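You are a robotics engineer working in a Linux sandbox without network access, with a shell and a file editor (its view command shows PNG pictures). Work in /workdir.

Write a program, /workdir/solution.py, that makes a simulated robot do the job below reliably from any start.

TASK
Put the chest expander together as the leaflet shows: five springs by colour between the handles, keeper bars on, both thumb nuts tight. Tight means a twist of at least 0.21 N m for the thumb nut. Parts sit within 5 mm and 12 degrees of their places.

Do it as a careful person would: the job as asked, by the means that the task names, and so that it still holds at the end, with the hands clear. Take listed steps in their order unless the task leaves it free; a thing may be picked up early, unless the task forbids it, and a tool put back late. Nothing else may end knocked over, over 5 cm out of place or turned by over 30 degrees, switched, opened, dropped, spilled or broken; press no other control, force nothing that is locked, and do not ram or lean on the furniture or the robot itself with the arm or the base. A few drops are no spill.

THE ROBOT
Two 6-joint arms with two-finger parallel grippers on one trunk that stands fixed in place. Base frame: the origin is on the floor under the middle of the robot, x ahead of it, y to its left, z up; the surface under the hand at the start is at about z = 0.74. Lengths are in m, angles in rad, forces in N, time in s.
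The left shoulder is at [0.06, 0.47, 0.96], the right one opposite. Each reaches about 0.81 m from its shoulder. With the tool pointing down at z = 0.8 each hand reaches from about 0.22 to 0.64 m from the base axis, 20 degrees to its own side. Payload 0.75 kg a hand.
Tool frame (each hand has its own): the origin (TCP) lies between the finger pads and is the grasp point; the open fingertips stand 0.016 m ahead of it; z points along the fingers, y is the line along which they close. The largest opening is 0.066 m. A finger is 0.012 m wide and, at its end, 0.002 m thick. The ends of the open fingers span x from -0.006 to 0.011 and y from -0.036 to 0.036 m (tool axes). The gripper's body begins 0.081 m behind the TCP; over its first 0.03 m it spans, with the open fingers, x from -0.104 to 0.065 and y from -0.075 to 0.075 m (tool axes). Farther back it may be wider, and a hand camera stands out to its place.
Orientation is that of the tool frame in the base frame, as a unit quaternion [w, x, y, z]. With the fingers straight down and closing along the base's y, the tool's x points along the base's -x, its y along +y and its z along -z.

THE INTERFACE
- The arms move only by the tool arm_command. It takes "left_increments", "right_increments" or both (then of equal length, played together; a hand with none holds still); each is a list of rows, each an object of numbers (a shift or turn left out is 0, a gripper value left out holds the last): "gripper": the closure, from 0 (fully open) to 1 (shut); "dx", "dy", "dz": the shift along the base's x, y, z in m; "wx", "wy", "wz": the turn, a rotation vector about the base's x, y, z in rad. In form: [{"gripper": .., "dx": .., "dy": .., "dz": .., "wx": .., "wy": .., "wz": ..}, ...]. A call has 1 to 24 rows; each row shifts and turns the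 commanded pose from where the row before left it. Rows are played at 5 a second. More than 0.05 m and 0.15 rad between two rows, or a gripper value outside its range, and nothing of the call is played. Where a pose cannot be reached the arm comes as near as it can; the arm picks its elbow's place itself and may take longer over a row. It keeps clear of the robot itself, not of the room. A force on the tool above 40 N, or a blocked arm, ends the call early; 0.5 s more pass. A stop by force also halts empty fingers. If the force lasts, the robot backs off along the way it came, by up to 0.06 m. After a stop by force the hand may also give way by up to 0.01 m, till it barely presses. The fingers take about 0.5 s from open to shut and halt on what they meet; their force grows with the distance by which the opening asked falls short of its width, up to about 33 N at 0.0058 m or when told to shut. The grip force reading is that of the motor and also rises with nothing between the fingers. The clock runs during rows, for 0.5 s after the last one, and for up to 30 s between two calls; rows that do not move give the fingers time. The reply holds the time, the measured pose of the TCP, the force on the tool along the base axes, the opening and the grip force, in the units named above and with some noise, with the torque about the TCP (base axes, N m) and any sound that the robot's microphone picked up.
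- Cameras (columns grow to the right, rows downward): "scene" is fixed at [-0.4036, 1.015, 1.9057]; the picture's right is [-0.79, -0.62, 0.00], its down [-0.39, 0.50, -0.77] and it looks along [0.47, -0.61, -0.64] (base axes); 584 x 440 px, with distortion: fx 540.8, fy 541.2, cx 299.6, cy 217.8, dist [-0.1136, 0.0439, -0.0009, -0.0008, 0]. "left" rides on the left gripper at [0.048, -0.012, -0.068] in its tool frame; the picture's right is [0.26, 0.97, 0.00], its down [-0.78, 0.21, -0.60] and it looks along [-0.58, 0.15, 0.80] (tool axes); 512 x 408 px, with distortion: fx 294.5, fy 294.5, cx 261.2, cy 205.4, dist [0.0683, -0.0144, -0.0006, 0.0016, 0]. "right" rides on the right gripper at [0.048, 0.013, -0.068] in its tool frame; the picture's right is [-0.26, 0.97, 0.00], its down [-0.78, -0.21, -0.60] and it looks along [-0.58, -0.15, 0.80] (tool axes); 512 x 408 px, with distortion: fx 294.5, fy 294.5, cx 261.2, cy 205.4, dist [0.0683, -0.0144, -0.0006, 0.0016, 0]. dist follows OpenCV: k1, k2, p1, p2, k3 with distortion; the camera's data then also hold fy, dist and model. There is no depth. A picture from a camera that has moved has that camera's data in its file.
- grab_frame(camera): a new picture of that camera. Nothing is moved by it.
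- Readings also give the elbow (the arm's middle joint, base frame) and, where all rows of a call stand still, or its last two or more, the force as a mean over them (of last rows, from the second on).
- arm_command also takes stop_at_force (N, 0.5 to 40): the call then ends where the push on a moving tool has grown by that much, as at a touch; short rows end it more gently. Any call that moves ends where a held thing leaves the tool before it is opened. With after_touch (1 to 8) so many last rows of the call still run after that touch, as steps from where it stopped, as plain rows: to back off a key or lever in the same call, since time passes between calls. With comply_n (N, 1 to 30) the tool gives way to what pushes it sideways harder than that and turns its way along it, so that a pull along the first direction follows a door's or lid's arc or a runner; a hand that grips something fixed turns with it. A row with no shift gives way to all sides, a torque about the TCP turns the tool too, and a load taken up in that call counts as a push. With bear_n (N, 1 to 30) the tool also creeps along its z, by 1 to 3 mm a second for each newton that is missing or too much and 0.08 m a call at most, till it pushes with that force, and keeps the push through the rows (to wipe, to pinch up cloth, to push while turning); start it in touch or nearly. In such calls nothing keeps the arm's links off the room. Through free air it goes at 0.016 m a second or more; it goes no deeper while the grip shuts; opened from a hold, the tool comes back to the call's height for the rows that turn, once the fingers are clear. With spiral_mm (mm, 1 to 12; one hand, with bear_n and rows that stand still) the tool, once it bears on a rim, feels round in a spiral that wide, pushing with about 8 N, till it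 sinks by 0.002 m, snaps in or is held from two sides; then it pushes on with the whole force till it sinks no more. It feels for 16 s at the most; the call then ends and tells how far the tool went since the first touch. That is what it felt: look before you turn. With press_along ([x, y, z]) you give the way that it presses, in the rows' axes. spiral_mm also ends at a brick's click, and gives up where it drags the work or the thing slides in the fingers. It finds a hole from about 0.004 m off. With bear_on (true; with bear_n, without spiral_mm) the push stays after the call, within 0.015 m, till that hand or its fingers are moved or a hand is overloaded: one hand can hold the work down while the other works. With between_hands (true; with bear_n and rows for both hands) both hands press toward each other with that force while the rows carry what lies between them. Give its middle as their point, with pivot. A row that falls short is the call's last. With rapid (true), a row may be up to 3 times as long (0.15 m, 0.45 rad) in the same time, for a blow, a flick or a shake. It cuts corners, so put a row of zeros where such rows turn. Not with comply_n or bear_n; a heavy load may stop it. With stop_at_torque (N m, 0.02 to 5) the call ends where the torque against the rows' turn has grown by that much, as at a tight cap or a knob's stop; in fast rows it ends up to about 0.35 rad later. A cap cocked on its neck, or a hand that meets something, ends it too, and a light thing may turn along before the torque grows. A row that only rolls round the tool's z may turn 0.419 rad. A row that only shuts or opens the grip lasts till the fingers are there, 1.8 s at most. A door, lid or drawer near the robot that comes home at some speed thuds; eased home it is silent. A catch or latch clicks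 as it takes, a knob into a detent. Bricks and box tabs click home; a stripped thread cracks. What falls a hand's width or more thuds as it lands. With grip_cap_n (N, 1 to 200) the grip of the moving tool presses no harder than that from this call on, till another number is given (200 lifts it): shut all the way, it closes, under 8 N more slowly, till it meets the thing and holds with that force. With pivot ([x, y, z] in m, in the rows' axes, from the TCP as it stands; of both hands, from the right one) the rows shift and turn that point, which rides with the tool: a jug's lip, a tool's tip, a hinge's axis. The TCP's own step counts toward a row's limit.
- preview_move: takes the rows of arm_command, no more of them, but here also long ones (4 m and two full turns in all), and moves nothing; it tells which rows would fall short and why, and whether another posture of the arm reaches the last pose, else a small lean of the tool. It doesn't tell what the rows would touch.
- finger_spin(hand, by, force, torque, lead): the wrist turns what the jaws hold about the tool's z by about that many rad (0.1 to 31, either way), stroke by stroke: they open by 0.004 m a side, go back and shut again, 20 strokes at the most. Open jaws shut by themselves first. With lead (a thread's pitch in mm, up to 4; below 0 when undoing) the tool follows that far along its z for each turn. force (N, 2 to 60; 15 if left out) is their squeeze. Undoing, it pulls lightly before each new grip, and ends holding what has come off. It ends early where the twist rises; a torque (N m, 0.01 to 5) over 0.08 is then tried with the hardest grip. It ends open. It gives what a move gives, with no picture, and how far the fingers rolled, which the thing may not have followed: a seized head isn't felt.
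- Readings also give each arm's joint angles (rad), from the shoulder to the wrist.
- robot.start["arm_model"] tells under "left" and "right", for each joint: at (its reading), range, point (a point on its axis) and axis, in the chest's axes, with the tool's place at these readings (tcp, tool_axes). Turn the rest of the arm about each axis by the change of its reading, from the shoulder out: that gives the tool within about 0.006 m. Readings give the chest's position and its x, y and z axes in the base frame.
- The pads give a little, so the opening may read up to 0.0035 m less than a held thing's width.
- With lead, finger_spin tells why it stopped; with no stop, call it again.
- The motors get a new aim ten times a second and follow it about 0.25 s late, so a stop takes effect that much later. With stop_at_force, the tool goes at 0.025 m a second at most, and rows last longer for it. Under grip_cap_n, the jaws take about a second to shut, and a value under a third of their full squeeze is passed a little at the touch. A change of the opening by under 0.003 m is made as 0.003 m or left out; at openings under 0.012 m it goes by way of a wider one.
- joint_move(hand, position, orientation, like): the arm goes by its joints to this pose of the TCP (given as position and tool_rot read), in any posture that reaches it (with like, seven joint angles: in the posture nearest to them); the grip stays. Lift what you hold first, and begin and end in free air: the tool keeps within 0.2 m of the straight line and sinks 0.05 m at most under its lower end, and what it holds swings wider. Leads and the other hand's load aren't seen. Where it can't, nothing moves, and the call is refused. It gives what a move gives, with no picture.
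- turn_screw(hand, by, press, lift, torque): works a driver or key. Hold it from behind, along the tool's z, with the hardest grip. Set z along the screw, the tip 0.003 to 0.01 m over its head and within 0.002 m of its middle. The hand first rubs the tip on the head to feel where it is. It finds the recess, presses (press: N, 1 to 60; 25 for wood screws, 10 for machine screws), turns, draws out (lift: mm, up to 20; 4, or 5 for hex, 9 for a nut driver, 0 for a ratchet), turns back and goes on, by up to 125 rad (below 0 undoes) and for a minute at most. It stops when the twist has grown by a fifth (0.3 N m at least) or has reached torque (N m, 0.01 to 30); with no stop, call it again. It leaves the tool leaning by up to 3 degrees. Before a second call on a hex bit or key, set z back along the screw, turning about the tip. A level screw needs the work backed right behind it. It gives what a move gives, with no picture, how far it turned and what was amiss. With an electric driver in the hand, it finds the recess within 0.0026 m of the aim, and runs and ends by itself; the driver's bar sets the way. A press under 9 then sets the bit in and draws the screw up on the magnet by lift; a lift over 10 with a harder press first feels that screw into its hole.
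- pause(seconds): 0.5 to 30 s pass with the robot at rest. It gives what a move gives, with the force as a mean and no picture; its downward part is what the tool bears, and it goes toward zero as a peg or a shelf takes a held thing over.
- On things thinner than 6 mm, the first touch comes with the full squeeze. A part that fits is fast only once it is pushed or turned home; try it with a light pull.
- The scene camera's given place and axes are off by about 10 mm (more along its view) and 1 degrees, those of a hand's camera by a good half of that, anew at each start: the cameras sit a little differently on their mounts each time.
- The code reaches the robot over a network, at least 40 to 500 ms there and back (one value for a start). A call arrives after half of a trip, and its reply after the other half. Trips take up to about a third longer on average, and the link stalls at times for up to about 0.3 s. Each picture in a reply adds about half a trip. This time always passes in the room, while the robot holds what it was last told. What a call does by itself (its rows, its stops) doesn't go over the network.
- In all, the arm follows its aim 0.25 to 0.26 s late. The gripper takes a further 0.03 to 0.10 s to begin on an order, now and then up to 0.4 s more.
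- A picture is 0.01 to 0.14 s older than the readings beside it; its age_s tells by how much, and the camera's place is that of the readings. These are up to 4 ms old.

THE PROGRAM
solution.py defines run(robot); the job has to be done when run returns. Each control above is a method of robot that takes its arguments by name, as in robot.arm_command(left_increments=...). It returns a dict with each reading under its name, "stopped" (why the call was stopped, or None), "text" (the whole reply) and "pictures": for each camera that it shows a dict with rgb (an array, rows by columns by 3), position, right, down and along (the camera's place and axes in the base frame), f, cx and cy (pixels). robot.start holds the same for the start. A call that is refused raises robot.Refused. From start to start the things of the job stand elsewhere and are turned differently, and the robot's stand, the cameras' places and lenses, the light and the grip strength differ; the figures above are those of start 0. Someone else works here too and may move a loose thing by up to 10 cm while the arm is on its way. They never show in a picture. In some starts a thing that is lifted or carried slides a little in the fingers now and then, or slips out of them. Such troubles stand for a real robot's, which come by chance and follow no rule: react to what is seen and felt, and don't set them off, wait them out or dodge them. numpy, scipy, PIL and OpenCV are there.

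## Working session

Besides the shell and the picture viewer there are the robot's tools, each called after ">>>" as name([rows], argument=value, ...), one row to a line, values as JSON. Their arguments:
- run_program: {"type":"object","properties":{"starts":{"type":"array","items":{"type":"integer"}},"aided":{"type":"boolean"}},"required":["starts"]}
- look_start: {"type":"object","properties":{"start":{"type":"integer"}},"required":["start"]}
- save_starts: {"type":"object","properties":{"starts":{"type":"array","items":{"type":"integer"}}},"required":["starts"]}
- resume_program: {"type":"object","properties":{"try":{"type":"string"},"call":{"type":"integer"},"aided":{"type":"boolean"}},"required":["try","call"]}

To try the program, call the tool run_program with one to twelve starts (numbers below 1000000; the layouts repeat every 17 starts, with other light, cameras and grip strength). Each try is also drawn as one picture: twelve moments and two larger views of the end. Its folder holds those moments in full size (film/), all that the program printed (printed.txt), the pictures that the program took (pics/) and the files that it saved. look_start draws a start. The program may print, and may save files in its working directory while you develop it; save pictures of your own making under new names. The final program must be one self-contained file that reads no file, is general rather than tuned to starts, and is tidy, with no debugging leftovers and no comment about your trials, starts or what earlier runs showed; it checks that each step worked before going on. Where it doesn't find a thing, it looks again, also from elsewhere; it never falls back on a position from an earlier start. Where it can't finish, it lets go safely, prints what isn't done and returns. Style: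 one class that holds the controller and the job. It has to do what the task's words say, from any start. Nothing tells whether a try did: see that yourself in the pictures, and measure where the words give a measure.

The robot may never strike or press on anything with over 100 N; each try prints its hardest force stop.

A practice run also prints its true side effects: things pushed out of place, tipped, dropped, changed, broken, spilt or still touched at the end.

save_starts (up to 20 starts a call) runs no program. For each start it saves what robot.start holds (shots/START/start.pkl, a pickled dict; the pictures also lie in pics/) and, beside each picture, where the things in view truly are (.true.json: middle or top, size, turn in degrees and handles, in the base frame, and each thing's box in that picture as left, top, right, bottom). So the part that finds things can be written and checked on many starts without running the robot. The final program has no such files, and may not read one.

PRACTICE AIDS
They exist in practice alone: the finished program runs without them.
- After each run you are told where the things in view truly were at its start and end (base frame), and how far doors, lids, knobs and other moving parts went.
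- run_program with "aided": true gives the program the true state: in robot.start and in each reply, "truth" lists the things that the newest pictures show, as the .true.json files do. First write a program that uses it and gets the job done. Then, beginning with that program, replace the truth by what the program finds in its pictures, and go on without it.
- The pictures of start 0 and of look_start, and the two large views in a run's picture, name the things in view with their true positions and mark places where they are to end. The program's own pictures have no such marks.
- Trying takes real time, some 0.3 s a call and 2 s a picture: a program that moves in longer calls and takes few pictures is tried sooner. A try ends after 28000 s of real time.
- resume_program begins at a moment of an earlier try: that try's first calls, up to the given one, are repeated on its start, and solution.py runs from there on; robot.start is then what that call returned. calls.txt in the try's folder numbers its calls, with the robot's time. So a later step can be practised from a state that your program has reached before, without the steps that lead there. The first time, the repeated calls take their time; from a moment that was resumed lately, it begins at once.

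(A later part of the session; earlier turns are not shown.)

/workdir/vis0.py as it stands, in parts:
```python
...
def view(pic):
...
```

View /workdir/tmp/a.png

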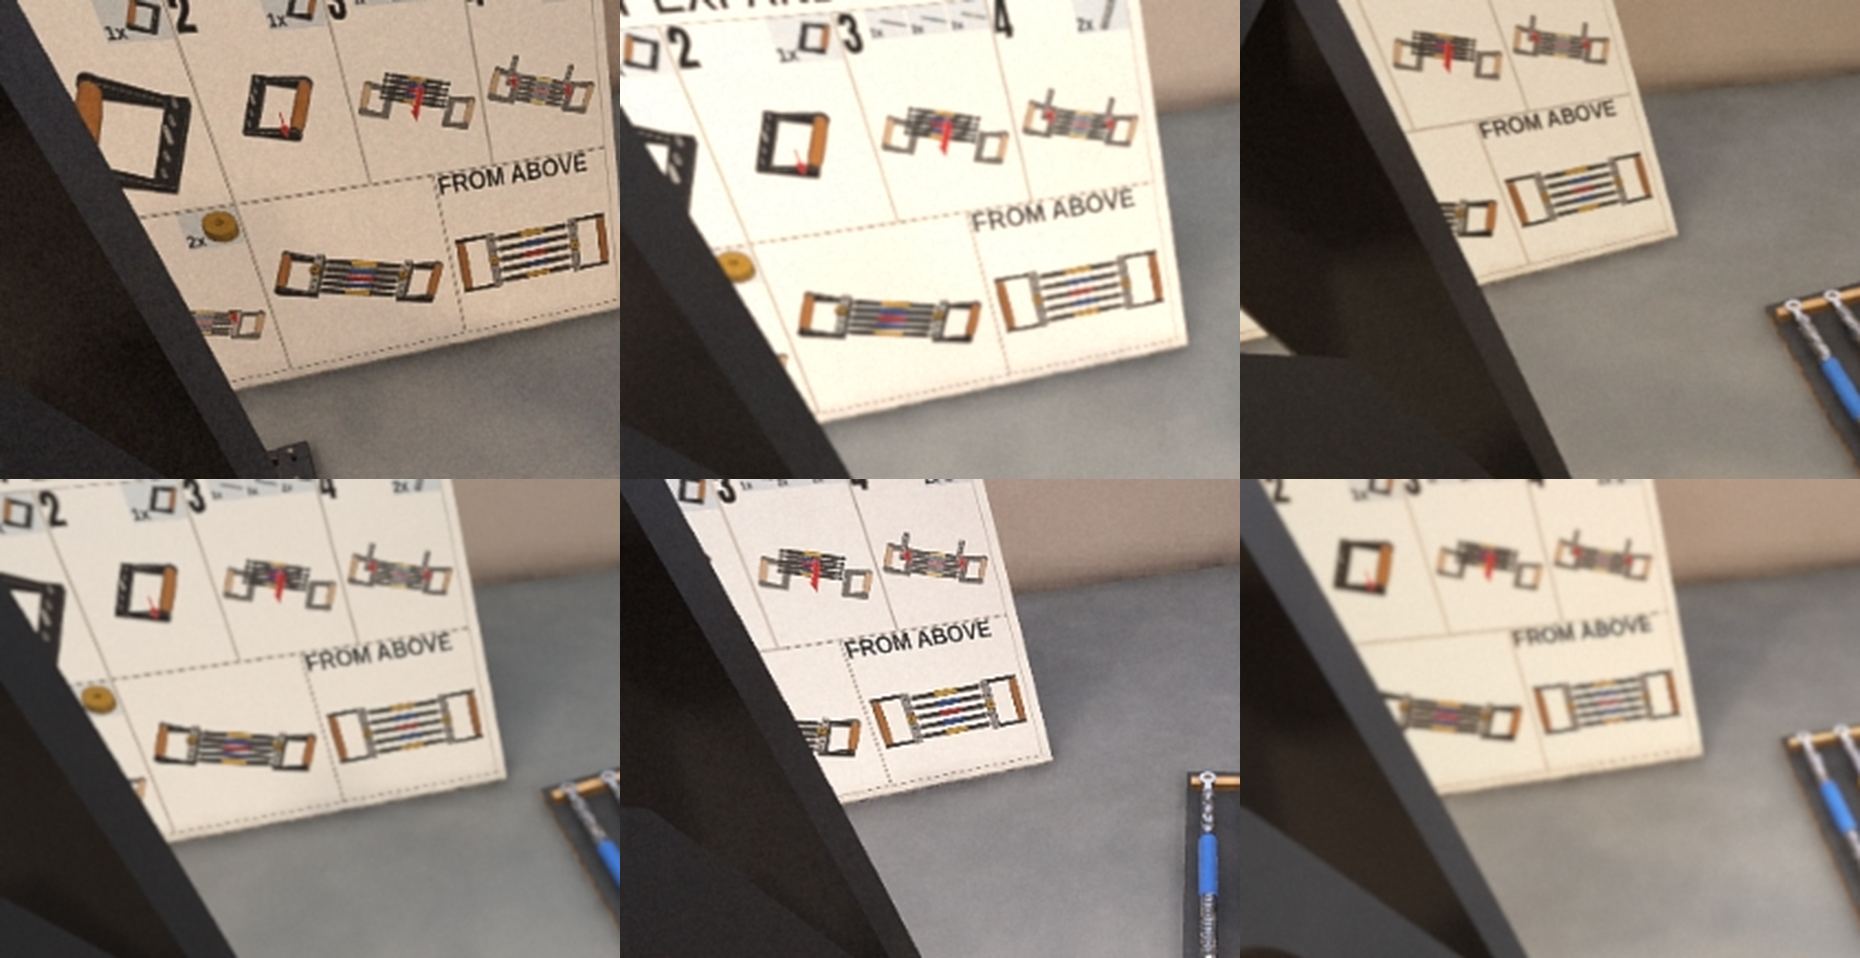

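```bash
mkdir -p /workdir/src; cd /workdir; cat > src/a_geom.py <<'EOF'
"""Assembles the chest expander: two handles, five springs, two keeper bars, two thumb nuts.

The hand cameras fit edge models of the parts. One Kalman filter holds the poses of all parts
together with the errors of both arms, so every picture also calibrates the arm that took it.
Lengths are in metres and angles in radians; the part drawings are in millimetres.
"""
import itertools
from types import SimpleNamespace

import cv2
import numpy as np
from scipy.spatial import ConvexHull
from scipy.spatial.transform import Rotation

TABLE = 0.74                        # height of the table top
BOARD = 0.008                       # thickness of the two boards
JOINTS = [0, 1, 3, 4, 5, 6]         # the readings that belong to real joints
SENSES = 8                          # edge directions that are told apart
# hue and its spread in degrees, least and greatest saturation
HUES = {"orange": (27, 7, 0.45, 1.1), "yellow": (45, 9, 0.45, 1.1), "blue": (218, 18, 0.4, 1.1),
        "red": (2, 11, 0.45, 1.1), "beige": (40, 20, 0.1, 0.45)}
TINTS = list(HUES) + ["dark", "light"]


# ---------------------------------------------------------------------------------- geometry

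def turn(vector):
    return Rotation.from_rotvec(vector).as_matrix()


def frame(position=(0, 0, 0), rotation=(0, 0, 0)):
    """A 4 x 4 pose from a position and a rotation vector or matrix."""
    pose = np.eye(4)
    pose[:3, :3] = rotation if np.ndim(rotation) == 2 else turn(np.array(rotation, float))
    pose[:3, 3] = position
    return pose


def flat(x, y, z, yaw=0.0):
    return frame((x, y, z), (0, 0, yaw))


def inverse(pose):
    return frame(-pose[:3, :3].T @ pose[:3, 3], pose[:3, :3].T)


def carry(pose, points):
    return np.asarray(points) @ pose[:3, :3].T + pose[:3, 3]


def step(six):
    return frame(six[:3], six[3:])


def twist(pose):
    return np.r_[pose[:3, 3], Rotation.from_matrix(pose[:3, :3]).as_rotvec()]


def adjoint(pose):
    """Carries a small twist (shift, turn) out of the given frame."""
    rotation = pose[:3, :3]
    return np.block([[rotation, np.cross(pose[:3, 3], rotation.T).T], [np.zeros((3, 3)), rotation]])


def yaw_of(pose):
    return np.arctan2(pose[1, 0], pose[0, 0])


def wrap(angle, period=2 * np.pi):
    return (angle + period / 2) % period - period / 2


def spread(*sigmas):
    return np.diag(np.square(sigmas))


# ------------------------------------------------------------------------------- part models

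def box(xs, ys, zs, bevel=0.0):
    ranges = np.array([xs, ys, zs], float)
    inner = ranges + [bevel, -bevel]
    return np.array([corner for k in range(3) for corner in itertools.product(
        *[ranges[i] if i == k else inner[i] for i in range(3)])])


def lathe(axis, centre, profile, sides=24):
    """Rings about a coordinate axis, given as (place along it, radius)."""
    angle = np.arange(sides) * 2 * np.pi / sides
    rings = [np.c_[np.full(sides, at), radius * np.cos(angle), radius * np.sin(angle)] for at, radius in profile]
    return np.roll(np.vstack(rings), axis, axis=1) + centre


def shape(solids, rims=(), tints=(), length=None, spacing=1.5, crease=60):
    """Samples the edges of convex solids and the rims of holes; tints are coloured spots on top."""
    edges, planes, up = [], [], np.array([0, 0, 1.0])
    for corners in solids:
        corners = np.unique(corners, axis=0) * 1e-3
        hull = ConvexHull(corners)
        normals = hull.equations[:, :3]
        planes.append(np.unique(hull.equations.round(6), axis=0))
        for i, k in np.argwhere(hull.neighbors > np.arange(len(normals))[:, None]):
            first, second = normals[i], normals[hull.neighbors[i, k]]
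            if first @ second < 0.9998:
                edges.append((*corners[np.delete(hull.simplices[i], k)], first, second, first + second,
                              first @ second < np.cos(np.radians(crease))))
    for ring in rims:
        ring = ring * 1e-3
        edges += [(a, b, up, up, ring.mean(0) - a, True) for a, b in zip(ring, np.roll(ring, 1, axis=0))]
    samples = []
    for a, b, *rest in edges:
        count = max(1, round(np.linalg.norm(b - a) * 1e3 / spacing))
        samples += [(a + (b - a) * (k + 0.5) / count, (b - a) / count, *rest) for k in range(count)]
    points, runs, first, second, outward, sharp = map(np.array, zip(*samples))
    weights = np.ones(len(points))
    if length is not None:
        weights[np.abs(runs[:, length]) < 0.95 * np.linalg.norm(runs, axis=1)] = 2.5
    spots = [(*spot, TINTS.index(tint)) for tint, places in tints for spot in places]
    spots = np.array(spots, float).reshape(-1, 4)
    return SimpleNamespace(points=points, runs=runs, first=first, second=second, outward=outward, sharp=sharp,
                           weights=weights, planes=planes, spots=spots[:, :3] * 1e-3, tints=spots[:, 3].astype(int),
                           low=points.min(0), high=points.max(0))


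def handle_shape():
    """Origin under the stud, x toward the springs, y along the bar."""
    solids = [box((-11.6, 11.6), (-71.7, 71.7), (0, 10), 0.8),
              lathe(1, (-85.15, 0, 13.25), [(-60.9, 10.5), (-35, 12.55), (0, 12.87), (35, 12.55), (60.9, 10.5)]),
              lathe(2, (0, 0, 0), [(10, 2.9), (32, 2.9), (33, 2.1)], 16)]
    solids += [lathe(2, (0, y, 0), [(10, 2.6), (20.3, 2.6), (21.8, 1.7)], 16) for y in (-56, -28, 28, 56)]
    for side in (1, -1):
        solids.append(lathe(1, (-85.15, 0, 13.25), [(side * 60.9, 12.73), (side * 71, 12.73)]))
        solids.append(np.array([(x, side * y, z) for y in (61.4, 70.6)
                                for x, z in ((-10.6, 0.5), (-10.6, 9.67), (-77, 22.35), (-77, 1))]))
    dark = [(-7, y, 10.1) for y in range(-60, 61, 20)] + [(x, y, 9 - x / 5) for x in (-30, -60) for y in (-66, 66)]
    return shape(solids, tints=[("orange", [(-85, y, 26.2) for y in range(-50, 51, 10)]), ("dark", dark)])


def spring_shape(colour):
    """Origin in the middle, x along the spring, the eyes level."""
    solids, rims = [lathe(0, (0, 0, 0), [(-35, 7.5), (35, 7.5)])], []
    for end in (1, -1):
        solids += [lathe(0, (0, 0, 0), [(end * 35, 6.43), (end * 96.35, 6.43), (end * 103.4, 2.6)]),
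                   lathe(2, (end * 120, 0, 0), [(-0.45, 8.1), (0.45, 8.1)]),
                   box(sorted((end * 103.4, end * 112.6)), (-3.1, 3.1), (-0.45, 0.45))]
        rims.append(lathe(2, (end * 120, 0, 0), [(0.45, 3.98)], 16))
    return shape(solids, rims, [(colour, [(x, 0, 7.5) for x in range(-30, 31, 6)])], length=0)


def keeper_shape():
    """Origin under the middle hole, y along the bar."""
    holes = [lathe(2, (0, y, 0), [(9, 3.32)], 16) for y in range(-56, 57, 28)]
    light = [(x, y, 9) for x in (-5, 5) for y in range(-42, 43, 28)]
    return shape([box((-10, 10), (-70, 70), (0, 9))], holes, [("light", light)], length=1)


def nut_shape():
    """Origin under the collar."""
    return shape([lathe(2, (0, 0, 0), [(4.8, 13.64), (14.8, 13.64)], 36)], [lathe(2, (0, 0, 0), [(14.8, 2.96)], 16)],
                 [("yellow", lathe(2, (0, 0, 0), [(14.8, 9)], 8))])


def board_shape(tint):
    """Origin under the middle, x along the long side."""
    border = [(x, y, 8) for x in (-138, 138) for y in (-70, 0, 70)] + \
             [(x, y, 8) for x in (-90, 0, 90) for y in (-98, 98)]
    return shape([box((-145, 145), (-105, 105), (0, 8))], tints=[(tint, border)], spacing=3)


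def finger_solids(width):
    """The tapering ends of both fingers in the tool frame."""
    section = [(8.87, 0, 1.7, 16), (-1.12, 0, 1.7, 16), (16.3, 3.83, 18.7, -22), (-28.7, 7.66, 35.7, -60)]
    return [np.array([(x, side * (width * 500 + y), z) for x, *ys, z in section for y in ys]) for side in (1, -1)]


def finger_shape(width):
    """Only the outline that stands out against the background."""
    dark = [(x, side * (width * 500 + y), z) for side in (1, -1) for x, y, z in ((4, 0, 12), (12, 4, 0), (-4, 1, 4))]
    model = shape(finger_solids(width), tints=[("dark", dark)], crease=179)
    x, y, z = model.points.T
    inner = (x < -0.002) & (np.abs(y) < width / 2 + 0.006) & (z > -0.04)
    model.weights *= (z > -0.016) | inner
    return model


def hand_shape(width):
    """All of a gripper that may hide something."""
    sections = ((-14, 16, 3.5, 19, -19), (-22, 29, 5, 27, -33), (-30, 34, 7, 34, -50), (-40, 34, 9, 42, -80))
    roots = [np.array([(x, side * (width * 500 + y), z) for *xy, z in sections for x in xy[:2] for y in xy[2:]])
             for side in (1, -1)]
    return shape(finger_solids(width) + roots + [box((-104, 65), (-75, 75), (-200, -81))], spacing=50)


def hidden(model, eye, points, grow=-1.5e-4):
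    """Which points the model hides from the eye; all in the model's frame."""
    hit = np.zeros(len(points), bool)
    for planes in model.planes:
        room = grow - planes[:, :3] @ eye - planes[:, 3]
        rate = (points - eye) @ planes[:, :3].T
        share = room / np.where(np.abs(rate) < 1e-12, 1e-12, rate)
        hit |= np.where(rate < 0, share, 0).max(1) < np.minimum(np.where(rate >= 0, share, 1).min(1), 1)
    return hit


def outline(model, eye):
    """The samples on the silhouette and on the creases that face the eye."""
    sight = eye - model.points
    first, second = (model.first * sight).sum(1) > 0, (model.second * sight).sum(1) > 0
    return np.flatnonzero(((first != second) | (first & model.sharp)) & (model.weights > 0))


# ---------------------------------------------------------------------------------- pictures

def prepare(image, valid):
    """The gradients of a picture and its cues: one map for each edge direction and each tint."""
    smooth = cv2.GaussianBlur(image, (0, 0), 0.7)
    gx, gy = cv2.Scharr(smooth, -1, 1, 0) / 32, cv2.Scharr(smooth, -1, 0, 1) / 32
    xx, xy, yy = (np.einsum("ijk,ijk->ij", a, b) for a, b in ((gx, gx), (gx, gy), (gy, gy)))
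    energy = xx + yy + 1e-6
    grain = float(np.sqrt(np.median(energy[valid]))) if valid.any() else 1.0
    strength = energy / (energy + (5 + 2 * grain) ** 2)
    cos, sin = (xx - yy) / energy, 2 * xy / energy
    cues = [strength * np.maximum(cos * float(np.cos(a)) + sin * float(np.sin(a)), 0) ** 2
            for a in np.arange(SENSES) * 2 * np.pi / SENSES]
    hue, saturation, value = cv2.split(cv2.cvtColor(smooth.clip(0, 255) / 255, cv2.COLOR_RGB2HSV))
    light = np.clip((value - 0.27) / 0.12, 0, 1)
    for middle, width, least, most in HUES.values():
        band = np.clip(np.minimum(saturation - least, most - saturation) / 0.1 + 0.5, 0, 1)
        cues.append(np.exp(-0.5 * (wrap(hue - middle, 360) / width) ** 2) * band * np.clip(value / 0.1 - 2, 0, 1))
    cues += [1 - light, light * np.clip((0.5 - saturation) / 0.1, 0, 1)]
    return SimpleNamespace(image=image, valid=valid, gx=gx, gy=gy, grain=grain, cues=np.array(cues), blurred={})


def blurred_cues(view, sigma):
    """The cues, widened so that a near miss still scores; what is out of sight counts little."""
    if sigma not in view.blurred:
        maps = np.array([cv2.GaussianBlur(cue, (0, 0), sigma) for cue in view.cues * view.valid])
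        maps[:SENSES] = np.minimum(maps[:SENSES] * max(1.0, 0.7 * sigma), 1)
        maps[:, ~view.valid] = 0.25
        view.blurred[sigma] = maps
    return view.blurred[sigma]


def project(view, points):
    return points[..., :2] / np.maximum(points[..., 2:], 1e-3) * view.lens[0, 0] + view.lens[:2, 2]


def pixels(view, points):
    """Rows and columns of points in the camera's frame, kept within the picture."""
    places = np.rint(project(view, points)).astype(int).clip(0, np.array(view.valid.shape[::-1]) - 1)
    return places[..., 1], places[..., 0]


def image_edges(view, model, pose, chosen):
    """Camera points, pixel places, pixel normals and pixel lengths of the chosen samples."""
    points = carry(pose, model.points[chosen])
    places = project(view, points)
    runs = project(view, points + model.runs[chosen] @ pose[:3, :3].T) - places
    lengths = np.linalg.norm(runs, axis=1) + 1e-9
    return points, places, np.c_[-runs[:, 1], runs[:, 0]] / lengths[:, None], lengths


def sense_of(normals):
    return np.rint(np.arctan2(normals[:, 1], normals[:, 0]) / np.pi * SENSES).astype(int) % SENSES


def edge_rates(view, pose, points, normals):
    """Pixels that each edge moves along its normal for a small twist of the model."""
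    depth = points[:, 2]
    rates = np.c_[normals, -(normals * points[:, :2]).sum(1) / depth] * (view.lens[0, 0] / depth)[:, None]
    rates = rates @ pose[:3, :3]
    return np.c_[rates, np.cross(carry(inverse(pose), points), rates)]


def nearest_edges(view, places, normals, reach):
    """Offset and strength of the likeliest edge along each normal."""
    along = np.arange(-reach - 1, reach + 1.01, 0.5)
    grid = (places[:, None] + along[None, :, None] * normals[:, None]).astype(np.float32)
    gx, gy = (cv2.remap(g, grid[..., 0], grid[..., 1], cv2.INTER_CUBIC) for g in (view.gx, view.gy))
    nx, ny = normals.T[:, :, None, None]
    across, aside = np.linalg.norm(gx * nx + gy * ny, axis=2), np.linalg.norm(gy * nx - gx * ny, axis=2)
    before, here, after = across[:, :-2], across[:, 1:-1], across[:, 2:]
    peak = (here >= before) & (here > after) & (here > 1.5 * aside[:, 1:-1]) & (here > 1 + 1.5 * view.grain)
    offsets = along[1:-1] + 0.25 * (before - after) / np.minimum(before - 2 * here + after, -1e-6)
    strengths = peak * here / (here + 8)
    best = (strengths * np.exp(-0.5 * np.minimum(offsets / (0.6 * reach), 30) ** 2)).argmax(1)
    rows = np.arange(len(places))
    return np.where(peak[rows, best], offsets[rows, best], 0), strengths[rows, best]


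def search(view, model, pose, doubt, chosen, spots, random):
    """The pose near the expected one that best matches the cues, by sampling ever more narrowly."""
    points, _, normals, lengths = image_edges(view, model, pose, chosen)
    rates = edge_rates(view, pose, points, normals)
    blur = np.sqrt(np.mean(((rates @ doubt) * rates).sum(1)))
    if blur < 0.8:
        return pose
    share = lengths * model.weights[chosen]
    picked = np.searchsorted(np.cumsum(share) / share.sum(), (np.arange(120) + 0.5) / 120)
    probes = np.vstack([model.points[chosen[picked]], model.spots[spots]]).astype(np.float32)
    layers = np.r_[sense_of(normals[picked]), SENSES + model.tints[spots]]
    weights = np.r_[np.full(120, 1 / 120), np.full(len(spots), 0.4 / max(len(model.spots), 1))]
    values, axes = np.linalg.eigh(doubt)
    root = axes * np.sqrt(values.clip(0))
    count = int(np.clip(150 * blur, 300, 2500))
    best, scale = np.zeros((1, 6)), 1.2
    while blur * scale > 0.6:
        tries = np.vstack([best, best[random.integers(len(best), size=count)] + scale * random.normal(size=(count, 6))])
        moves = tries @ root.T
        rotations = (pose[:3, :3] @ turn(moves[:, 3:])).astype(np.float32)
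        moved = probes @ rotations.transpose(0, 2, 1) + carry(pose, moves[:, :3]).astype(np.float32)[:, None]
        cues = blurred_cues(view, 1 if blur * scale < 4 else 2.5 if blur * scale < 12 else 5)
        scores = cues[(layers, *pixels(view, moved))] @ weights - 0.004 * np.square(tries).sum(1)
        best, scale = tries[np.argsort(-scores)[:max(6, count // 40)]], scale * 0.6
    return pose @ step(root @ best[0])


def refine(view, model, pose, expected, doubt, chosen):
    """Fits the samples to the nearest edges. Gives the pose, what the picture tells of it, and the support."""
    prior = np.zeros((7, 7))
    prior[:6, :6], prior[6, 6] = np.linalg.inv(doubt + 1e-12 * np.eye(6)), 1 / 0.3 ** 2
    swell = 0.0
    for reach in (4, 3, 3, 2, 2, 1.5, 1.5):
        points, places, normals, lengths = image_edges(view, model, pose, chosen)
        rates = edge_rates(view, pose, points, normals)
        rates = np.c_[rates, np.sign((rates[:, :3] * model.outward[chosen]).sum(1))]
        offsets, strengths = nearest_edges(view, places + swell * rates[:, 6:] * normals, normals, reach)
        weights = strengths * np.minimum(lengths / 3, 1) / (1 + (offsets / (0.5 * reach)) ** 2) ** 2 / 0.5 ** 2
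        info, pull = rates.T @ (rates * weights[:, None]), rates.T @ (weights * offsets)
        change = np.linalg.solve(info + prior, pull + prior @ np.r_[twist(inverse(pose) @ expected), -swell])
        pose, swell, pull = pose @ step(change[:6]), swell + change[6], pull - info @ change
    # All outlines may look a little too wide or too narrow; that freedom is taken out of the result.
    link = info[:6, 6] / (info[6, 6] + prior[6, 6])
    pull = pull[:6] - link * (pull[6] - prior[6, 6] * swell)
    info = info[:6, :6] - np.outer(link, info[6, :6])
    middle = np.average(points, axis=0, weights=lengths)
    lever = adjoint(frame(carry(inverse(pose), middle)))
    floor = lever @ spread(*[1e-4 + 5e-4 * middle[2]] * 3, *[0.002] * 3) @ lever.T
    soften = np.linalg.inv(np.eye(6) + info @ floor)
    near = np.maximum(0.9, 3.5e-4 * view.lens[0, 0] / points[:, 2])
    matched = (strengths > 0) & (np.abs(offsets) < near)
    return SimpleNamespace(pose=pose, info=soften @ info, pull=soften @ pull, size=lengths.sum(),
                           support=np.average(matched, weights=lengths * model.weights[chosen]))


def from_above(view, camera, height, corner, size, pitch):
    """The picture as a map of a level plane: columns along x and rows along y from the corner."""
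    plane = inverse(camera) @ np.array([[pitch, 0, corner[0]], [0, pitch, corner[1]], [0, 0, height], [0, 0, 1]])
    warp = dict(M=view.lens @ plane[:3], dsize=size, flags=cv2.INTER_LINEAR | cv2.WARP_INVERSE_MAP)
    ahead = np.add.outer(np.arange(size[1]) * plane[2, 1], np.arange(size[0]) * plane[2, 0]) + plane[2, 2] > 0.02
    return cv2.warpPerspective(view.image, borderMode=cv2.BORDER_REPLICATE, **warp), \
        (cv2.warpPerspective(view.valid.astype(np.float32), **warp) > 0.99) & ahead


def match(cues, model, period, pitch):
    """Best score and heading of the model's top view at every place of a map of cues."""
    chosen = outline(model, np.array([1e-3, 1e-3, 10.0]))
    chosen = chosen[~hidden(model, np.array([1e-3, 1e-3, 10.0]), model.points[chosen])]
    share = np.linalg.norm(model.runs[chosen, :2], axis=1) * model.weights[chosen]
    chosen = chosen[np.searchsorted(np.cumsum(share) / share.sum(), (np.arange(60) + 0.5) / 60)]
    probes = np.vstack([model.points[chosen], model.spots])
    weights = np.r_[np.full(60, 1 / 60), np.full(len(model.spots), 0.6 / len(model.spots))].astype(np.float32)
    pad = int(np.linalg.norm(probes, axis=1).max() / pitch) + 2
    rows, columns = cues.shape[1:]
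    padded = np.pad(cues, ((0, 0), (pad, pad), (pad, pad)), constant_values=0.25)
    best, heading = np.zeros((2, rows, columns), np.float32)
    for yaw in np.arange(0, max(period, 0.01), np.radians(4)):
        rotation = turn((0, 0, yaw))
        runs = model.runs[chosen] @ rotation.T
        layers = np.r_[sense_of(np.c_[-runs[:, 1], runs[:, 0]]), SENSES + model.tints]
        total = np.zeros((rows, columns), np.float32)
        for layer, weight, (x, y, _) in zip(layers, weights, np.rint(probes @ rotation.T / pitch).astype(int) + pad):
            total += weight * padded[layer, y:y + rows, x:x + columns]
        heading[total > best] = yaw
        best = np.maximum(best, total)
    return best, heading
EOF
```

```text
(no output)
```

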